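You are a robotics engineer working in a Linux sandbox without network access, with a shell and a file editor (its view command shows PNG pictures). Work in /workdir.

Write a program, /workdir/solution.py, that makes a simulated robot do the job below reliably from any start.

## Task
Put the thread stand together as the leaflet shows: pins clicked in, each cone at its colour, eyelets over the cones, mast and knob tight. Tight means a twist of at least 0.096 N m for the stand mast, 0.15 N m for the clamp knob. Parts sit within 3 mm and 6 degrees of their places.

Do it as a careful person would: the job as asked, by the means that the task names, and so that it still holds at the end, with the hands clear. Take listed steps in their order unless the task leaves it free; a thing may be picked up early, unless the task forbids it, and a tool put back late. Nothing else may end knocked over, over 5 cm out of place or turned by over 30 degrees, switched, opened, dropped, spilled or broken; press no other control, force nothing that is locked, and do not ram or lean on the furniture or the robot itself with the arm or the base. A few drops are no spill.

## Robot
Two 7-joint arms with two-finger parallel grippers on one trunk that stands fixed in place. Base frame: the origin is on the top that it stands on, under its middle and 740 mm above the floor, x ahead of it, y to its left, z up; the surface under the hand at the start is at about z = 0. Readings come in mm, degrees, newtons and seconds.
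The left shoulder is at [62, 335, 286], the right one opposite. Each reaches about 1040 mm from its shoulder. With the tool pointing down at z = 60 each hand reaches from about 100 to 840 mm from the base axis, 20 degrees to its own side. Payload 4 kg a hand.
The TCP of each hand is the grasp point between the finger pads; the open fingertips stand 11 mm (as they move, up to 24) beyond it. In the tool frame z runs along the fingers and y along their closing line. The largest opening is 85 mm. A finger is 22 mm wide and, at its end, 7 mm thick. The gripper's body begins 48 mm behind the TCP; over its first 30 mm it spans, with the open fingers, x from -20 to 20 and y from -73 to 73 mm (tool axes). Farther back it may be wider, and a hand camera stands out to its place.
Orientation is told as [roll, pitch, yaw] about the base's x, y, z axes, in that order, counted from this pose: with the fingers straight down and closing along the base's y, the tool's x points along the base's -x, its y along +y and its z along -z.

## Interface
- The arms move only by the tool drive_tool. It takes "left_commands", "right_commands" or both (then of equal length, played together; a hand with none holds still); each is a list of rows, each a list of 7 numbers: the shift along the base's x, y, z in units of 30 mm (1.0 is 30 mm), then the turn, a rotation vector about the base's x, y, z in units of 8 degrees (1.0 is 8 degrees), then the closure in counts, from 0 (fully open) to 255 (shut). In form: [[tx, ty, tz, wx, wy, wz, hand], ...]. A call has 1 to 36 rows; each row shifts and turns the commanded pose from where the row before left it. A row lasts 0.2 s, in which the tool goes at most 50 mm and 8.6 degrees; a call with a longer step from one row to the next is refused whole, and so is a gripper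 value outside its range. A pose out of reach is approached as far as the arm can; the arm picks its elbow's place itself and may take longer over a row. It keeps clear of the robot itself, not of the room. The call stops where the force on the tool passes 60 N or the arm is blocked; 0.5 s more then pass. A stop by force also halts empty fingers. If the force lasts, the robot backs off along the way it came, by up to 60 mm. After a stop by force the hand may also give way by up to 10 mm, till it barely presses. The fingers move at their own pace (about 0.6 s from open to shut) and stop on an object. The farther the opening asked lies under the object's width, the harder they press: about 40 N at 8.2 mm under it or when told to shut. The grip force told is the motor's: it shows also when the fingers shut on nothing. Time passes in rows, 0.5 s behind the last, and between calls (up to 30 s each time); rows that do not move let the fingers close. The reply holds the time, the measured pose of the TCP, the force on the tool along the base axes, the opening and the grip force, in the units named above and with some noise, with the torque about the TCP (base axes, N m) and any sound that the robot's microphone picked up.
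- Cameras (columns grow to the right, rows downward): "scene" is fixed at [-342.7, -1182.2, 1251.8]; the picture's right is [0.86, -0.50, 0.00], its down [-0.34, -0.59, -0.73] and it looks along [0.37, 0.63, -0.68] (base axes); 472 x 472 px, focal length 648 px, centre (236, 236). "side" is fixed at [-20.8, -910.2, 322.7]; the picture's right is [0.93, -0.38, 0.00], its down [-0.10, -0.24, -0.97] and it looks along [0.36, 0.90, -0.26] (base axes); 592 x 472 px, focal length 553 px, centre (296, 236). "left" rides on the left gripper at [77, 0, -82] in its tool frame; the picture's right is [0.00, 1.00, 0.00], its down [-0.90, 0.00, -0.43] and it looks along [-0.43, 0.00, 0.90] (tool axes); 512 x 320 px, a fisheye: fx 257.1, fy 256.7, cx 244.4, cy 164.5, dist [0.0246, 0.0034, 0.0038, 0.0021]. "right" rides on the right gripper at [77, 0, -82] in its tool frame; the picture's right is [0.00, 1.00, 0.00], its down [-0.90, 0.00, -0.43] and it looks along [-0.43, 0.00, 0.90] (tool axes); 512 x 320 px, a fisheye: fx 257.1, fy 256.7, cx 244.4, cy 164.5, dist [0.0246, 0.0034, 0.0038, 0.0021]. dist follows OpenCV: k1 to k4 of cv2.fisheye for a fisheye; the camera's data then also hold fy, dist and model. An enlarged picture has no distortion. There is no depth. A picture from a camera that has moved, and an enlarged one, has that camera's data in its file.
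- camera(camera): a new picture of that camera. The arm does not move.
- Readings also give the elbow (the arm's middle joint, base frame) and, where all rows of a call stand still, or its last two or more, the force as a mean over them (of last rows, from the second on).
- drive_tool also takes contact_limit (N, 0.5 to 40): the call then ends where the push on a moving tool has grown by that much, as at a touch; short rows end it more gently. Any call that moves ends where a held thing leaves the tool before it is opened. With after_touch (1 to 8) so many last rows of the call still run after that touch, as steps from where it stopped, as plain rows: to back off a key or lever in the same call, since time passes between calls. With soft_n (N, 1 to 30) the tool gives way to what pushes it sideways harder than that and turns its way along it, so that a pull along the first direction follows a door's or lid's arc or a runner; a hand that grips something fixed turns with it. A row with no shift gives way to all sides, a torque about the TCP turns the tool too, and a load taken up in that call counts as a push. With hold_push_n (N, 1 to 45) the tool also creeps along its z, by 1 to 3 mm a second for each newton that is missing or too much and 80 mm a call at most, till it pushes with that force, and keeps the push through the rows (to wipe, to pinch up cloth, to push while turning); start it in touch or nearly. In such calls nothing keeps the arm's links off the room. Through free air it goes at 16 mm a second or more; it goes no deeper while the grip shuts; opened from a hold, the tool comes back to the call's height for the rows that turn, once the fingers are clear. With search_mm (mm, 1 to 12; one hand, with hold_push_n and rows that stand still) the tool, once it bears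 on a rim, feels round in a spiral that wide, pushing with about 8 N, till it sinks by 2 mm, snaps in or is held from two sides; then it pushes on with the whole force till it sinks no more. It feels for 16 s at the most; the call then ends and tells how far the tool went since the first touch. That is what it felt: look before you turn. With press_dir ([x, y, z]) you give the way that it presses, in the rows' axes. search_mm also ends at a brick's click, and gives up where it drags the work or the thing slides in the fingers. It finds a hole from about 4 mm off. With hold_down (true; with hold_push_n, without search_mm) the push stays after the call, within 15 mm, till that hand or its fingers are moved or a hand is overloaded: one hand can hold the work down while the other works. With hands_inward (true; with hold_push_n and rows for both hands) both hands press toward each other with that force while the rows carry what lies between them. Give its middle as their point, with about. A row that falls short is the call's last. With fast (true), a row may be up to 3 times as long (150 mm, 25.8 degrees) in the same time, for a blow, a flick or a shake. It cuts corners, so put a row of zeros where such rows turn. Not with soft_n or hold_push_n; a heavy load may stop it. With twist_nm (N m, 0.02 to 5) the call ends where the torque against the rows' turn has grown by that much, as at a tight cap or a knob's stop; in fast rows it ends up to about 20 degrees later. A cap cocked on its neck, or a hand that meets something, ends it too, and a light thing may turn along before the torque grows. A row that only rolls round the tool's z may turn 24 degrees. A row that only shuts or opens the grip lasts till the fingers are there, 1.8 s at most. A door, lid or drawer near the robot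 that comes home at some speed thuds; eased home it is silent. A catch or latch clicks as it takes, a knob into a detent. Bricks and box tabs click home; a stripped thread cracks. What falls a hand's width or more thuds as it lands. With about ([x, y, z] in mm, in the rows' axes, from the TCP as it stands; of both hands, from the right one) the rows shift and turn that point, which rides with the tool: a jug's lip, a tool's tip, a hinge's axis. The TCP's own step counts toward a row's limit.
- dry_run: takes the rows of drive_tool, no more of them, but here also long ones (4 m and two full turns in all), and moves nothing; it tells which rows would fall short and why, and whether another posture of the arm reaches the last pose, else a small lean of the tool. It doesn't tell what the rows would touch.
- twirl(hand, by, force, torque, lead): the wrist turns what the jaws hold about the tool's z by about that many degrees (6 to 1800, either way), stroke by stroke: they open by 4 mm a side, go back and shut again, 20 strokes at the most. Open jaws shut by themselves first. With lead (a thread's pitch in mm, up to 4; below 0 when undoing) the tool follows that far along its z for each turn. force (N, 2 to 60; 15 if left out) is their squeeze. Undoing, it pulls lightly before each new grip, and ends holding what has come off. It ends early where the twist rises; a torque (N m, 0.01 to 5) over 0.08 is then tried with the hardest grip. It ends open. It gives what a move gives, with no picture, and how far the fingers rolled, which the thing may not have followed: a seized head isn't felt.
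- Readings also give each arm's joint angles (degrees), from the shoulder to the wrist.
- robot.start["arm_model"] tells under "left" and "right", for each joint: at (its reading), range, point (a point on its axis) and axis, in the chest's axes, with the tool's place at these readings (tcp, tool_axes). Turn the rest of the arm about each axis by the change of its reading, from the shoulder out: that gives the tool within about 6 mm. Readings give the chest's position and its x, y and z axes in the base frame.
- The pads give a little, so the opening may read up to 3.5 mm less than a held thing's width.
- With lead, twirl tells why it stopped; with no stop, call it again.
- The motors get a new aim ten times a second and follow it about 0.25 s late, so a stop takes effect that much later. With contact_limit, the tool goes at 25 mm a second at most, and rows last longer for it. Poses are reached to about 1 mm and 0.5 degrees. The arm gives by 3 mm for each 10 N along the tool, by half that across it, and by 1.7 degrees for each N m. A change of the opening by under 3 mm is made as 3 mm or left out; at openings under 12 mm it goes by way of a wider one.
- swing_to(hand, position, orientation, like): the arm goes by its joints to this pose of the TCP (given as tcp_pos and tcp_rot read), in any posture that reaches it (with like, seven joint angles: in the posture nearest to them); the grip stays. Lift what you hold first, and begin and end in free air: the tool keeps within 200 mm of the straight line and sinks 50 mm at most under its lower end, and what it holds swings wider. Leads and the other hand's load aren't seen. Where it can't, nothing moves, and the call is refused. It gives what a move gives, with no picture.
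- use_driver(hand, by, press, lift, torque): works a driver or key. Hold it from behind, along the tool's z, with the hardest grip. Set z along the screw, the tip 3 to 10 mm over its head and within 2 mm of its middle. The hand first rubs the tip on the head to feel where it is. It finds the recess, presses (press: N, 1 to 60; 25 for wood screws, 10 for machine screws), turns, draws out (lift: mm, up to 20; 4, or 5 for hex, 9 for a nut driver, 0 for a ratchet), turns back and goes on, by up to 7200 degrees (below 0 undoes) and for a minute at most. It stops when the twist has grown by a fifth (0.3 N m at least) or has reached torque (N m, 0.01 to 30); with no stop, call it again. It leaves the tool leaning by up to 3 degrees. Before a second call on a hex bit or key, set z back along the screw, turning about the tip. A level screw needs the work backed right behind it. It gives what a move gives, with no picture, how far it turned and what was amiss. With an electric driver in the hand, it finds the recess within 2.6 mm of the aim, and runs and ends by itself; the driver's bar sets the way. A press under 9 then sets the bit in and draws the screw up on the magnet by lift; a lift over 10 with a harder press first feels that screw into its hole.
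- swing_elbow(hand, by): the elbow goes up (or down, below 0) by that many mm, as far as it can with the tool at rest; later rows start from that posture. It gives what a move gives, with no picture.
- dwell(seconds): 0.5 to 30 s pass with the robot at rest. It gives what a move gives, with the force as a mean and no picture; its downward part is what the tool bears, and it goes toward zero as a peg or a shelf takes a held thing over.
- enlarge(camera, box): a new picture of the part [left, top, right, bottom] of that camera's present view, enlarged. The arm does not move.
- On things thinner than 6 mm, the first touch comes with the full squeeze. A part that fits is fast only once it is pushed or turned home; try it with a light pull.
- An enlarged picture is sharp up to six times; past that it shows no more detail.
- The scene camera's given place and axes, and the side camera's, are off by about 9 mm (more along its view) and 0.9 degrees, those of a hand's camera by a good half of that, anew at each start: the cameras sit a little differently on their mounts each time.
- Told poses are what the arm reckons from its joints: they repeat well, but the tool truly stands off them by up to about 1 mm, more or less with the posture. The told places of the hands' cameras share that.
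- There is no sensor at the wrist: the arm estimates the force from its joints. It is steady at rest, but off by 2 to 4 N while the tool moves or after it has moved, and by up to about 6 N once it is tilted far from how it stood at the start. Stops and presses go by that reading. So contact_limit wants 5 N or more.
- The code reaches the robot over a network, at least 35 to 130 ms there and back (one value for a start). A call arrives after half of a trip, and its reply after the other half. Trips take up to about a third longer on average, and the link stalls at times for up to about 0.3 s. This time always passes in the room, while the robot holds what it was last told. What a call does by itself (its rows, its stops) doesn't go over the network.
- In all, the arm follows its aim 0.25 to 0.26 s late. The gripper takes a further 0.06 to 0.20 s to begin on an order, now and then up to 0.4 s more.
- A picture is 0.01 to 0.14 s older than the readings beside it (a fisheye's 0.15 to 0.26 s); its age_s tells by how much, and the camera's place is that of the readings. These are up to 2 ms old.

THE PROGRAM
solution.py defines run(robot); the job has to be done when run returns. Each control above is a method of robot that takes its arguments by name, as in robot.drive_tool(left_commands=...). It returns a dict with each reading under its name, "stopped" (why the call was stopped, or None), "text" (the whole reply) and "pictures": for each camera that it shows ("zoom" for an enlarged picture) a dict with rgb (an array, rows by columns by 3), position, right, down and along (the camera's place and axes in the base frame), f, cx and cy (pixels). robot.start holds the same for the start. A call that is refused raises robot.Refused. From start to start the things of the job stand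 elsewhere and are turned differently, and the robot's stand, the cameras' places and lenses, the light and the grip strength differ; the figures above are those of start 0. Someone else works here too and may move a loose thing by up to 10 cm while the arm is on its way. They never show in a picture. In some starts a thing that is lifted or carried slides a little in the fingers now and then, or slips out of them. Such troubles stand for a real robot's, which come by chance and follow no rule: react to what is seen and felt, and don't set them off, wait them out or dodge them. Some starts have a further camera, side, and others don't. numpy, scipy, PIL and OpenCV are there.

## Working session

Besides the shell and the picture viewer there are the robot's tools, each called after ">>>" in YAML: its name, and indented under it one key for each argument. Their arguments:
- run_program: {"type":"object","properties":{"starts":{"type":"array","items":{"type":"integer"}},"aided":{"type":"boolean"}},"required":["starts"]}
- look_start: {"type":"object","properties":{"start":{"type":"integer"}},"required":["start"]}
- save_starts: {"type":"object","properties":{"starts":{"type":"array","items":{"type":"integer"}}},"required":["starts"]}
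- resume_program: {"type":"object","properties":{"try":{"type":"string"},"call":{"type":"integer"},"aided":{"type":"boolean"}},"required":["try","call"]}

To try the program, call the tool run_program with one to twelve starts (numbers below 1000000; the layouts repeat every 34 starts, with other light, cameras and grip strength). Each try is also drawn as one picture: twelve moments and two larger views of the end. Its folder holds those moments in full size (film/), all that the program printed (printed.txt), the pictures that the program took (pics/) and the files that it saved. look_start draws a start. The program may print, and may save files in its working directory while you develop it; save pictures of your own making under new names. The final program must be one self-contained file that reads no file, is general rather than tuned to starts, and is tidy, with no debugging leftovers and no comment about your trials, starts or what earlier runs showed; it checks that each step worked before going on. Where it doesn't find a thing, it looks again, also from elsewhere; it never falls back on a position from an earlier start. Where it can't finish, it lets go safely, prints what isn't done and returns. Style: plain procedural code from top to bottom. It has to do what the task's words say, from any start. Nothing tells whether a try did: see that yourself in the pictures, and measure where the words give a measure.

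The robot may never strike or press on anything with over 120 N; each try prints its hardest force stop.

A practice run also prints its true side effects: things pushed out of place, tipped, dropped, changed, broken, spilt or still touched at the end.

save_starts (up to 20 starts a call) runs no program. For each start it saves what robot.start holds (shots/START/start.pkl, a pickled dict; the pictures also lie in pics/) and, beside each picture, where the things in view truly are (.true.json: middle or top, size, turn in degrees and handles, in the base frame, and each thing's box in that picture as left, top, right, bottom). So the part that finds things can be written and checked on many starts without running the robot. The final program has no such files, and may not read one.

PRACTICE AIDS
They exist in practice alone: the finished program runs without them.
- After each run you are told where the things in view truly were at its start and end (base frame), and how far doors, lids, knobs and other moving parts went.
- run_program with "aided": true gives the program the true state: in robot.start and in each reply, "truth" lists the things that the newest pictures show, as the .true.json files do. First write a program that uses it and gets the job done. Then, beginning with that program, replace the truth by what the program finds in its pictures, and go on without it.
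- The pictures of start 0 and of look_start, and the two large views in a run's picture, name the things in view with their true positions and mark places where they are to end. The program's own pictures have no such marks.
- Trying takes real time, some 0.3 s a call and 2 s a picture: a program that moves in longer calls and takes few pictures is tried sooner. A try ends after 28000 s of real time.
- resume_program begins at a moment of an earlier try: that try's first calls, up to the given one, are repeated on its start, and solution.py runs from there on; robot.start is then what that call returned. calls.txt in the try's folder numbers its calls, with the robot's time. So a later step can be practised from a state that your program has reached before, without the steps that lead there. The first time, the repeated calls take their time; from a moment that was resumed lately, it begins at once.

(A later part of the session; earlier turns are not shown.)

```bash
cd /workdir && wc -l src/*.py
```

```text
    61 src/00_head.py
   119 src/10_motion.py
    54 src/20_camera.py
   190 src/30_fit.py
   110 src/35_shapes.py
    31 src/40_calibrate.py
   212 src/45_table.py
   257 src/50_space.py
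   113 src/55_moves.py
   263 src/60_search.py
    69 src/65_grip.py
   182 src/68_plan.py
   204 src/70_handle.py
   322 src/80_steps.py
  2187 total
```

```bash
cd /workdir && cat src/80_steps.py
```

```text
# The steps of the job

def choose(job, parts, seat):
    """Which part to take next, with which hand and in which ways, and whether it goes to the seat or to a better spot first.

    A part that was dropped may be in the way, so it has the first turn; on the base it has to go before any other."""
    parts = [thing for thing in parts if thing["on"] in ("table", "rack")]
    parts = [thing for thing in parts if thing["on"] == "table" and on_base(job, thing)] or parts
    choices = [(400.0 * (not thing.get("taken")) + 250.0 * (goal is None), thing, goal)
               for thing in parts for goal in (seat, None)]
    least, best = np.inf, (next((thing for thing in parts if thing["on"] == "table"), None), None, None, None, None)
    for extra, thing, goal in sorted(choices, key=lambda choice: choice[0]):
        cost, hand, picking, placing = plan(job, thing, goal, least - extra)
        if hand:
            least, best = cost + extra, (thing, hand, picking, placing, goal)
    return best


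def take_up(job, hand, thing, picking, placing):
    ease_arm(job, hand)
    make_room(job, hand, picking + placing)
    pick(job, hand, thing, picking)


def make_way(job, thing):
    """Make room round a thing that no hand can take: set a part next to it elsewhere, or else push the thing itself away."""
    solid = cKDTree(solid_of(job, thing))
    parts = [(solid.query(solid_of(job, part))[0].min(), part) for part in job["things"]
             if part is not thing and part["on"] == "table" and part["kind"].split()[-1] in GRIPS]
    for _, part in sorted((entry for entry in parts if entry[0] < 45.0), key=lambda entry: entry[0]):
        _, hand, picking, placing = plan(job, part, None)
        if hand:
            take_up(job, hand, part, picking, placing)
            put_down(job, hand)
            return
    shove(job, thing)


def take_part(job, kind, seat):
    """Get a part of a kind into a hand so that it can go to its seat, if need be by way of a better spot on the table.

    Whatever has been lost is sought first. Gives that part, or the one that turns out to be at the seat already."""
    for _ in range(6):
        parts = [thing for thing in job["things"] if thing["kind"] == kind and thing["on"] != "stand"]
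        for thing in job["things"]:
            wanted = thing["kind"] == kind
            if wanted and thing["on"] in HANDS and plan_place(job, thing["on"], thing, thing["pose"], seat)[0]:
                thing["seat"] = seat
                return thing
            if thing["on"] in HANDS:
                put_down(job, thing["on"])
            if thing["on"] is None and (thing["pose"] is not None or wanted and all(part["on"] is None for part in parts)):
                find_again(job, thing)
        if part_at(job, kind, seat):
            return part_at(job, kind, seat)
        thing, hand, picking, placing, goal = choose(job, parts, seat)
        if thing is None:
            raise Mishap(f"no hand can take the {kind}")
        if hand is None:
            make_way(job, thing)
            continue
        take_up(job, hand, thing, picking, placing)
        if goal is None:
            put_down(job, hand)
    raise Mishap(f"the {kind} cannot be brought to its seat")


def fetch(job, kind, seat):
    """Start a part of a kind into its seat. Gives the hand that still holds it (None if it was there before) and the part."""
    thing = take_part(job, kind, seat)
    if thing["on"] == "stand":
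        return None, thing
    hand = thing["on"]
    entry = bring_over(job, hand, thing, seat)
    job["heard"] = ""
    (thread_pad if kind == "pad" else thread_on)(job, hand, thing, entry)
    return hand, thing


def push_home(job, hand, lowest):
    """Press down in short pushes till a click is heard, the push is hard, or the tool is at its lowest. Tells of the click."""
    for _ in range(24):
        if "snap" in job["heard"] or job["now"][hand + "_force"][2] > 50.0 or tool_pose(job, hand)[0][2] < lowest:
            break
        nudge(job, hand, -3.0 * UP, step=1.0, contact_limit=30.0)
    if "snap" in job["heard"]:
        nudge(job, hand, -1.5 * UP, step=1.0, contact_limit=30.0)
    return "snap" in job["heard"]


def point_at_pin(job, seat, rise):
    """Bring shut fingertips over the pin at a seat. Gives the hand, its pose there and its pose higher up."""
    top = out_of(job["base"]["pose"], np.r_[seat[:2], PIN_TOP + fingertip(0.0)])
    options = [[(top + height * UP, tool_axes(yaw)) for height in (rise, 80.0)] for yaw in np.arange(0.0, 360.0, 15.0)]
    return reach_in(job, empty_hands(job), options, 0.0, seated(job, seat), job["base"])


def click_pin(job, seat):
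    """Push a pin in as it is held; if it does not click so, press on its top with the shut fingertips."""
    hand, pin = fetch(job, "pin", seat)
    if hand:
        pin["fast"] = push_home(job, hand, 55.0)
        let_go(job, hand, pin, seat)
    if pin.get("fast"):
        return
    hand, poses = point_at_pin(job, seat, 9.0)
    job["heard"] = ""
    clicked = push_home(job, hand, poses[0][0][2] - 14.0)
    above_home = tool_pose(job, hand)[0][2] - poses[0][0][2] + 9.0
    lead(job, hand, [poses[-1]], step=15.0)
    pin["fast"] = clicked or abs(above_home) < 1.5
    if not pin["fast"] and above_home < 0.0:
        pin.update(pose=pose_of(job, pin), on=None)
    if not pin["fast"]:
        raise Mishap("the pin does not click in")


def tap_pad(job, seat):
    """A pad that was lost at its pin may be perched on the tip. A light tap levels it, and it slides down."""
    for pad in job["things"]:
        if pad["on"] is None and pad.pop("at tip", False):
            hand, poses = point_at_pin(job, seat, 28.0)
            nudge(job, hand, -27.0 * UP, step=2.0, still=2, contact_limit=5.0)
            lead(job, hand, [poses[-1]], step=15.0)


def stack_part(job, kind, seat):
    """Lower a pad, an insert or a cone along its pin, which may lean a little, and see that it has come to its seat."""
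    tap_pad(job, seat)
    hand, thing = fetch(job, kind, seat)
    if not hand:
        return
    foot = out_of(job["base"]["pose"], seat + shortfall(thing, thing["pose"], seat) * UP)
    share = np.interp(foot[2], [0.0, PIN_TOP], [0.7, 0.0])
    way = (foot - out_of(aimed_pose(job, hand), thing["pose"][0])) * [share, share, 1.0]
    thing.update(on="stand", pose=upright(*seat))
    with contextlib.suppress(Mishap):
        nudge(job, hand, way, step=5.0, still=1, contact_limit=6.0)
        let_go(job, hand, thing, seat)
    confirm(job, hand, thing)


def hold_screw(job, kind, seat):
    """Have a screwed part on its thread and a hand squarely round it, if need be anew. Gives the hand and the part."""
    hand, thing = fetch(job, kind, seat)
    grip, resting = grip_of(thing), seat + SCREWS[kind]["thread"] * UP
    if hand:
        nudge(job, hand, -6.0 * UP, step=1.0, contact_limit=6.0)
        slid = thing["pose"][0][2] - (grip["contact"] - grip["depth"] + fingertip(grip["width"]))
        if abs(level_pitch(thing["pose"])) < 2.0 and abs(slid) < 4.0:
            thing.update(on="stand", pose=upright(*resting))
            return hand, thing
        let_go(job, hand, thing, resting)
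    if not thing.get("fast"):
        thing["pose"] = upright(*resting)
    options = [way[:2] for way in pick_options(job, thing, 0.0)[0][1]]
    hand, _ = reach_in(job, HANDS, options, grip["open"], seated(job, seat), job["base"])
    if not close_on(job, hand, thing):
        thing.update(pose=pose_of(job, thing), on=None)
        raise Mishap(f"the {kind} is not on its thread")
    return hand, thing


def twirl(job, hand, thing, by):
    screw = SCREWS[thing["kind"]]
    torque = screw["torque"] * (1.0 if by > 0 else 2.0)
    reply = call(job, "twirl", hand=hand, by=by, force=20, torque=torque, lead=math.copysign(screw["lead"], by))
    job["aim"][hand], job["opening"][hand] = None, reply[hand + "_opening"]
    thing["turned"] = thing.get("turned", 0.0) + math.copysign(reply["fingers rolled"], by)
    return reply["stopped"] or ""


def screw_tight(job, hand, thing):
    """Turn a part till the twist has risen to its torque, and try again if that comes before the end of its thread.

    After a short first turn the open hand winds back each time, so that its strokes keep off the wrist's end stop."""
    screw, early = SCREWS[thing["kind"]], 0
    for by in [100] + 7 * [900]:
        stopped = twirl(job, hand, thing, by)
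        early += "torque" in stopped
        if "torque" in stopped and (thing["turned"] > 330.0 * screw["thread"] / screw["lead"] or early == 3):
            thing["fast"] = True
            return
        if stopped and "torque" not in stopped:
            break
        roll_wrist(job, hand, -75.0)
    raise Mishap(f"the {thing['kind']} does not get tight")


def screw_mast(job, seat):
    hand, mast = hold_screw(job, "mast", seat)
    screw_tight(job, hand, mast)
    let_go(job, hand, mast, seat)


def measure_bar(job, hand, bar):
    """How far the guide bar is turned from its place over the cones, in degrees."""
    look_at(job, hand, job["base"], 6.0, 0.3)
    askew = heading(confirm(job, hand, bar)[1][:, 0])
    bar["pose"] = upright(*bar["pose"][0], askew)
    return askew


def lay_bar(job, seat):
    hand, bar = fetch(job, "bar", seat)
    if hand:
        above = pose_of(job, bar)[0][2] - out_of(job["base"]["pose"], seat)[2]
        nudge(job, hand, -(above + 1.0) * UP, step=2.0, contact_limit=6.0)
        let_go(job, hand, bar, seat)
        measure_bar(job, hand, bar)


def fork_options(bar):
    """Ways to straddle an end of the guide bar with the fingers: for each the tool's pose at the bar and drawn back."""
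    options = []
    for end, pitch in itertools.product((-1, 1), (-50.0, -45.0, -55.0, -40.0, -60.0)):
        axes = bar[1] @ tool_axes(90.0 + 90.0 * end, pitch)
        pose = (out_of(bar, np.array([80.0 * end, -41.9, -7.0])) - axes @ [11.0, 0.0, fingertip(FORK)], axes)
        options.append([pose, shifted(pose, 45.0 * UP - 20.0 * axes[:, 2])])
    return options


def clamp_bar(job, seat):
    """Tighten the knob while the other hand keeps the guide bar from turning with it, and see that the bar is square."""
    hand, knob = hold_screw(job, "knob", seat)
    bar, helper = part_at(job, "bar", seat), other(hand)
    if bar is None:
        raise Mishap("the guide bar is not on the mast")
    job["shunned"][hand].append(tool_pose(job, hand))
    _, poses = reach_in(job, [helper], fork_options(pose_of(job, bar)), FORK + 24.0, seated(job, seat), job["base"])
    job["shunned"][hand].pop()
    set_opening(job, helper, FORK)
    if knob.get("fast"):
        twirl(job, hand, knob, -90)
    was, bar["pose"] = pose_of(job, bar), upright(*bar["pose"][0], bar.get("allowance", 0.0))
    poses = [joined(pose_of(job, bar), relative(was, pose)) for pose in poses]
    lead(job, helper, poses[:1], step=2.0, still=2, contact_limit=8.0)
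    screw_tight(job, hand, knob)
    set_opening(job, helper, FORK + 24.0)
    lead(job, helper, poses[1:], step=10.0)
    let_go(job, hand, knob, seat)
    make_room(job, hand, [tool_pose(job, hand)])
    askew = measure_bar(job, hand, bar)
    bar["allowance"] = float(np.clip(bar.get("allowance", 0.0) - askew, -4.0, 4.0))
    bar["tries"] = bar.get("tries", 0) + 1
    if abs(askew) > 0.7 + 0.4 * bar["tries"]:
        raise Mishap(f"the guide bar is {askew:.1f} degrees askew")


def steps(job):
    """The leaflet's steps in their order: what each is called, what does it and with which arguments."""
    marks = list(zip(job["colours"], SEATS))
    work = [(f"the pin at the {colour} mark", click_pin, [np.array([x, 0, 5.0])]) for colour, x in marks]
    for kind, z in (("pad", BASE_TOP), ("insert", 29.0)):
        work += [(f"the {kind} at the {colour} mark", stack_part, [kind, np.array([x, 0, z])]) for colour, x in marks]
    work += [(f"the {colour} cone", stack_part, [colour + " cone", np.array([x, 0, 29.0])]) for colour, x in marks]
    for name, action, z in (("mast", screw_mast, BASE_TOP), ("guide bar", lay_bar, 220.0), ("knob", clamp_bar, 230.0)):
        work.append(("the " + name, action, [np.array([0, 56.0, z])]))
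    return work


def new_job(robot):
    start = robot.start
    kinds = ["base", "leaflet", "rack", "bar", *(colour + " cone" for colour in COLOURS)]
    kinds += 4 * ["pad"] + 4 * ["insert"] + ["knob"] + 4 * ["pin"] + ["mast"]
    things = [{"kind": kind, "on": None, "pose": None} for kind in kinds]
    job = {"robot": robot, "now": start, "heard": "", "things": things, "base": things[0], "edges": [], "walls": [],
           "aim": dict.fromkeys(HANDS), "opening": dict.fromkeys(HANDS, WIDE), "shunned": {hand: [] for hand in HANDS},
           "trail": {hand: [] for hand in HANDS}, "blocked": [], "overviews": 0,
           "shoulder": {}, "mirror": {}, "lens": {}, "mount": {hand: np.zeros(6) for hand in HANDS}}
    for hand in HANDS:
        points = start["arm_model"][hand]["point"]
        job["shoulder"][hand] = np.array([*points[0][:2], points[1][2]]) + start["chest position"]
        job["mirror"][hand] = np.where(np.arange(7) % 2, 1.0, -np.sign(start["arm_model"][hand]["axis"][0][2]))
        take_picture(job, hand)
    return job


def loosen_grips(job):
    """Open fingers that carry nothing but are still shut, so that they take nothing along."""
    for hand in HANDS:
        if not held_by(job, hand) and (job["now"][hand + "_gripper_force"] > 1.0 or job["now"][hand + "_opening"] < 20.0):
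            set_opening(job, hand, min(85.0, job["now"][hand + "_opening"] + 20.0))


def attempt(job, name, action, arguments, tries=12):
    """Do a step, and go on from where it stands when something goes wrong. Tells whether it is done."""
    job.update(shunned={hand: [] for hand in HANDS}, blocked=[])
    for _ in range(tries):
        try:
            loosen_grips(job)
            action(job, *arguments)
            return True
        except Exception as mishap:
            print(f"{name}: {mishap}")
    return False


def park(job, hand):
    """Put down whatever is still held and take the hand well clear."""
    if held_by(job, hand):
        put_down(job, hand)
    home = from_polar(job, hand, 0.0, 290.0, 780.0)
    make_room(job, hand, [home])
    travel(job, hand, home)


def run(robot):
    job = new_job(robot)
    attempt(job, "raising the hands", raise_hands, [], 1)
    if not any(attempt(job, "the first look", survey, [variant], 1) for variant in range(3)):
        print("not done: any of it, for the parts were not found")
        return
    work = steps(job)
    while work and attempt(job, *work[0]):
        work.pop(0)
    for hand in HANDS:
        attempt(job, "clearing the hands", park, [hand], 3)
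    if work:
        print("not done:", ", ".join(name for name, _, _ in work))
```

```bash
cd /workdir && cat src/60_search.py
```

```text
# Looking

def raise_hands(job):
    """Lift both hands, untwist the wrists and bring each in front of its own column."""
    for hand in HANDS:
        place, axes = tool_pose(job, hand)
        drive(job, hand, [(np.r_[place[:2], max(place[2], 430.0)], axes)])
    for hand in HANDS:
        place, axes = aimed_pose(job, hand)
        roll = (job["now"][hand + "_joint angles"] * job["mirror"][hand])[6]
        drive(job, hand, [(place, turn([0, 0, roll * k / 4]) @ axes) for k in (1, 2, 3)])
        drive(job, hand, arcs(job, hand, [polar(job, hand, aimed_pose(job, hand)), np.array([0.0, 300.0, 780.0, 0, 0, 0])]))


def empty_hands(job):
    """The hands that hold nothing, with their fingers set to open wide on the next move."""
    hands = [hand for hand in HANDS if not held_by(job, hand)]
    job["opening"].update(dict.fromkeys(hands, WIDE))
    return hands


def overview(job, variant):
    """Pictures of the whole table from high above; each variant is taken from other places."""
    swing, twist = ((0.0, 0.0), (-14.0, 65.0), (-28.0, -65.0))[variant % 3]
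    pictures = []
    for hand in empty_hands(job):
        ease_arm(job, hand)
        outward = np.sign(job["shoulder"][hand][1])
        poses = [from_polar(job, hand, outward * (bearing + swing), radius, 735.0, twist, pitch if variant % 3 == 0 else 0.0)
                 for bearing, radius, pitch in ((0, 300, 0), (0, 435, 20), (-28, 462, 20), (-55, 352, 0))]
        if variant % 3:
            poses = [from_polar(job, hand, outward * 25.0, 290.0, 700.0, twist)] + poses
        behind = from_polar(job, hand, -outward * 145.0, 290.0, 500.0)
        if job["edges"] and all(normal @ behind[0] < level for normal, level in job["edges"]):
            poses.append(behind)
        make_room(job, hand, poses)
        for pose in poses:
            if clearance(job, pose, 85.0, obstacles(job)) > 20.0:
                with contextlib.suppress(Mishap):
                    travel(job, hand, pose)
                    pictures.append(take_picture(job, hand))
    return pictures


def take_stock(job, view, things, least=0.55):
    """Seek the things in a view of the table. Those that are found stand on the table from then on."""
    for thing in things:
        thing["on"] = None
    for thing in things:
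        pose, sure = spot(job, view, thing["kind"], obstacles(job))
        if sure > least:
            thing.update(pose=pose, on="table")


def find_edges(job, view):
    """Note the table's edges as outward normals and distances.

    There may be walls beyond the far ones, but for the side that the leaflet is read from."""
    wood = cv2.morphologyEx((layer(view, "wood", 0) > 0.7).astype(np.uint8), cv2.MORPH_OPEN, np.ones((7, 7), np.uint8))
    _, labels, sizes, _ = cv2.connectedComponentsWithStats(wood)
    top = view["grid"][labels == 1 + sizes[1:, cv2.CC_STAT_AREA].argmax()]
    slant = cv2.minAreaRect(top[:, :2].astype(np.float32))[2]
    job["edges"] = []
    for normal, along, _ in (turn([0, 0, slant + 90 * k]).T for k in range(4)):
        strips = np.round(top @ along / 20.0)
        job["edges"].append((normal, np.median([(top[strips == strip] @ normal).max() for strip in np.unique(strips)])))
    leaflets = [thing for thing in job["things"] if thing["kind"] == "leaflet" and thing["on"]]
    fronts = [[-1.0, 0.0, 0.0]] + [-leaflet["pose"][1][:, 1] for leaflet in leaflets]
    job["walls"] = [(normal, level + 10.0) for normal, level in job["edges"] if level > 300.0 and max(fronts @ normal) < 0.8]


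def calibrate(job, hand):
    """Look at the base from many sides, near and far, to learn how this hand's camera sits."""
    base, pictures = job["base"], []
    middle, along = out_of(base["pose"], np.array([0, 14, 20.0])), base["pose"][1][:, 0]
    bearing = heading(middle - job["shoulder"][hand])
    views = []
    for offset, twist, distance, pitch in ((0, 0, 300, 0), (70, -80, 260, 0), (-70, -80, 160, 0), (0, 0, 150, 0),
                                           (0, 0, 200, -22), (70, 80, 160, 0), (-70, 80, 260, 0), (0, 0, 280, 15)):
        aim, axes = middle + offset * along, tool_axes(bearing + 180.0 + twist, pitch)
        pose = (aim - distance * axes[:, 2], axes)
        if posture(job, hand, pose)[2] > 0.0 and clearance(job, pose, 85.0, obstacles(job)) > 30.0:
            views.append((aim, pose))
    if len(views) < 3:
        raise Mishap(f"the {hand} hand cannot get a good look at the base")
    make_room(job, hand, [pose for _, pose in views])
    for aim, pose in views:
        travel(job, hand, pose)
        pictures.append(take_picture(job, hand, aim + np.outer([-60, 60], along), 70))
    pose = base["pose"]
    for count in (1, 3, len(pictures)):
        pose, miss = fit_mount(job, hand, pictures[:count], pose)
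    if miss > 1.5:
        raise Mishap(f"the {hand} camera's pictures of the base do not agree")
    base["pose"] = pose


def mark_colours(view, base):
    """The colours of the base's marks, in the order of its seats."""
    marks = [out_of(base, box_points([x - 8, -38.5, BASE_TOP], [x + 8, -38.5, BASE_TOP], 4.0)) for x in SEATS]
    cells = [(mark - view["grid"][0, 0]) / CELL for mark in marks]
    return max(itertools.permutations(COLOURS), key=lambda colours: sum(
        sample(layer(view, colour, BASE_TOP), mark[None, :, 1::-1]).mean() for colour, mark in zip(colours, cells)))


def survey(job, variant):
    """Calibrate both cameras and find everything on the table."""
    pictures = overview(job, variant)
    fixtures = [thing for thing in job["things"] if thing["kind"] in ("base", "leaflet", "rack")]
    view = table_view(job, pictures, *TABLE_REACH)
    find_edges(job, view)
    take_stock(job, view, fixtures, 0.1)
    if job["base"]["on"] is None:
        raise Mishap("the base is not to be seen")
    for hand in HANDS[::-1]:
        calibrate(job, hand)
    view = table_view(job, pictures, *TABLE_REACH)
    find_edges(job, view)
    take_stock(job, view, [thing for thing in job["things"] if thing["kind"] not in ("pin", "mast")])
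    if any(thing["on"] is None for thing in fixtures):
        raise Mishap("the base, the rack or the leaflet is not to be seen")
    job["colours"] = mark_colours(view, job["base"]["pose"])
    racked = [thing for thing in job["things"] if thing["kind"] in ("pin", "mast")]
    for thing, x in zip(racked, (*RACK_PINS, RACK_MAST)):
        home = joined(fixtures[2]["pose"], upright(x, 0, 6))
        thing.update(pose=home, home=home, on="rack")


def look_round(job, point, reach):
    """Pictures of what is within some reach of a point, from up to three sides."""
    points, tours, pictures = obstacles(job), [], []
    for hand in empty_hands(job):
        bearing, tour = heading(point - job["shoulder"][hand]), []
        for twist in (-95.0, 0.0, 95.0):
            turns = [turn([0, 0, bearing]) @ turn([0, -lean, 0]) @ tool_axes(180.0 + twist) for lean in (0, -15, 15, -30, 30)]
            options = [[(point + axes @ [aside, 0.0, -distance], axes)]
                       for axes in turns for distance, aside in ((215, 50), (305, 60), (255, 0))]
            tour.append(easiest(job, hand, options, 85.0, points, limit=100.0))
        tours.append((sum(cost for _, cost in tour), hand, [poses[0] for poses, _ in tour if poses]))
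    for _, hand, poses in sorted(tours, key=lambda tour: tour[0]):
        for pose in poses if len(pictures) < 2 else []:
            with contextlib.suppress(Mishap):
                ease_arm(job, hand)
                make_room(job, hand, poses)
                travel(job, hand, pose)
                pictures.append(take_picture(job, hand, point, reach))
    return pictures


def seen_in_place(job, thing):
    """Whether a missing thing is at its seat, perched on the pin there, or still in the rack. If so, that is noted."""
    shape, seat, guesses = SHAPES[thing["kind"]], thing.get("seat"), []
    if seat is not None and not part_at(job, thing["kind"], seat):
        guesses.append((joined(job["base"]["pose"], upright(*seat)), "stand"))
        if grip_of(thing)["entry"] == PIN_TOP:
            guesses.append((joined(job["base"]["pose"], upright(*seat[:2], PIN_TOP)), "table"))
    if "home" in thing:
        guesses.append((thing["home"], "rack"))
    for pose, on in guesses:
        pictures = look_round(job, middle_of(shape, pose), 25.0 + shape["size"] / 2.0)
        screens = screens_for(job, {"pose": pose, "on": "rack" if on == "rack" else None})
        found, share = (fit_in_rack(job, pictures, shape, pose, screens) if on == "rack"
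                        else fit_freely(job, pictures, shape, pose, 5.0, screens))
        near = math.dist(found[0][:2], pose[0][:2]) < 3.5 and -6.0 < found[0][2] - pose[0][2] < 10.0
        if share > (0.45 if on == "rack" else 0.55) and (near or on == "table"):
            thing.update(pose=upright(*seat) if on == "stand" else found, on=on)
            return True
    return False


def spot_lost(job, pictures, low, high, kind, tried=()):
    """Where a lost thing is on a stretch of the table, away from the poses that were tried, and how sure that is.

    Known things that it could be taken for are left out of the pictures. A cone's colour is only met on the leaflet."""
    known = [thing for thing in job["things"] if thing["on"] not in (None, *HANDS) and thing is not job["base"]
             and ("cone" not in kind or thing["kind"] == "leaflet")]
    tried = [*tried, *(pose_of(job, thing) for thing in known if thing["kind"] == kind == "pin")]
    taken = np.vstack(trunk_parts(job) + [out_of(pose, SHAPES[kind]["solid"]) for pose in tried])
    return spot(job, table_view(job, pictures, low, high, known), kind, taken, kind != "base")


def seek_near(job, thing, point):
    """Seek a thing round a point, and again more closely where it seems to lie. Gives its pose there and how sure that is.

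    A place at which it was found before, but could not be taken, counts for less."""
    kind, shape, found = thing["kind"], SHAPES[thing["kind"]], (None, 0.0)
    point = np.r_[point[:2], BASE_TOP]
    for reach in np.array([150.0, 50.0]) + shape["size"] / 2.0:
        pictures = look_round(job, point, reach)
        if not pictures:
            break
        rivals = [spot_lost(job, pictures, point - reach, point + reach, kind)]
        if found[0]:
            pose, share = fit_freely(job, pictures, shape, found[0], 5.0, screens_for(job, dict(thing, pose=found[0])))
            rivals.append((pose, min((found[1] + share) / 2.0, share) * (not in_base(job, shape, pose))))
        found = max(rivals, key=lambda entry: entry[1])
        if found[1] < 0.15:
            break
        point = middle_of(shape, found[0])
        if found[1] > 0.85 and found[0][1][2, 2] > 0.999:
            break
    return found[0], found[1] * 0.75 ** sum(np.linalg.norm(point - place) < 15.0 for place in thing.get("finds", []))


def find_again(job, thing):
    """Seek a thing that is not where it was: round its last place first, then all over the table from new places."""
    kind, shape = thing["kind"], SHAPES[thing["kind"]]
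    finds = [(None, 0.0) if thing["pose"] is None else seek_near(job, thing, middle_of(shape, thing["pose"]))]
    if finds[0][1] < 0.7 and thing["pose"] is not None and seen_in_place(job, thing):
        return
    for _ in range(2):
        if max(sure for _, sure in finds) > FOUND:
            break
        job["overviews"] += 1
        pictures, tried = overview(job, job["overviews"]), [pose for pose, sure in finds if sure > 0.15]
        for _ in range(2):
            pose, sure = spot_lost(job, pictures, *TABLE_REACH, kind, tried)
            if sure < 0.2 or finds[-1][1] > FOUND:
                break
            finds.append(seek_near(job, thing, middle_of(shape, pose)))
            tried.append(pose)
    pose, sure = max(finds, key=lambda entry: entry[1])
    if sure < 0.15:
        raise Mishap(f"the {kind} is not to be found")
    thing.update(pose=pose, on="table", finds=thing.get("finds", []) + [middle_of(shape, pose)])


def look_at(job, hand, thing, width, least):
    """Fit a resting thing in an enlarged picture. It counts as lost if too little of it is there.

    The hand truly stands a little higher or lower than told, so where that matters the height is fitted too."""
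    shape, screens = SHAPES[thing["kind"]], screens_for(job, thing)
    picture = take_picture(job, hand, out_of(thing["pose"], shape["solid"]), width + 4.0)
    pose, share = fit_on_table(job, [picture], shape, thing["pose"], width, screens)
    if share < least:
        thing["on"] = None
        raise Mishap(f"the {thing['kind']} is not where it was")
    if thing["kind"] in ("base", "pad") and share > 0.7:
        pose, _ = refine_pose(job, [picture], shape, pose, np.eye(6)[[0, 1, 2, 5]], screens, 1.5)
    thing["pose"] = pose


def find_ring(job, hand, centre, radius, width):
    """The middle of a level ring-shaped edge near a point, or None."""
    picture = take_picture(job, hand, centre, radius + width + 8.0)
    pose, share = fit_on_table(job, [picture], {"edges": circle([0, 0, 0], radius, 40), "round": True}, upright(*centre), width)
    return pose[0] if share > 0.6 else None


def confirm(job, hand, thing):
    """Check that a thing is at its seat. Gives its pose as seen, in the stand's frame."""
    shape, pose = SHAPES[thing["kind"]], pose_of(job, thing)
    picture = take_picture(job, hand, out_of(pose, shape["solid"]), 12.0)
    droops = (0.0, 8.5) if thing["kind"] == "bar" else (0.0,)
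    guesses = [joined(pose, (droop * np.array([0.0, 0.12, 0.14]), turn([droop, 0, 0]))) for droop in droops]
    fits = [fit_freely(job, [picture], shape, guess, 3.0, screens_for(job, thing)) for guess in guesses]
    seen, share = max(fits, key=lambda entry: entry[1])
    if share < 0.5:
        thing.update(pose=pose, on=None)
        raise Mishap(f"the {thing['kind']} is not to be seen at its seat")
    return relative(job["base"]["pose"], seen)
```

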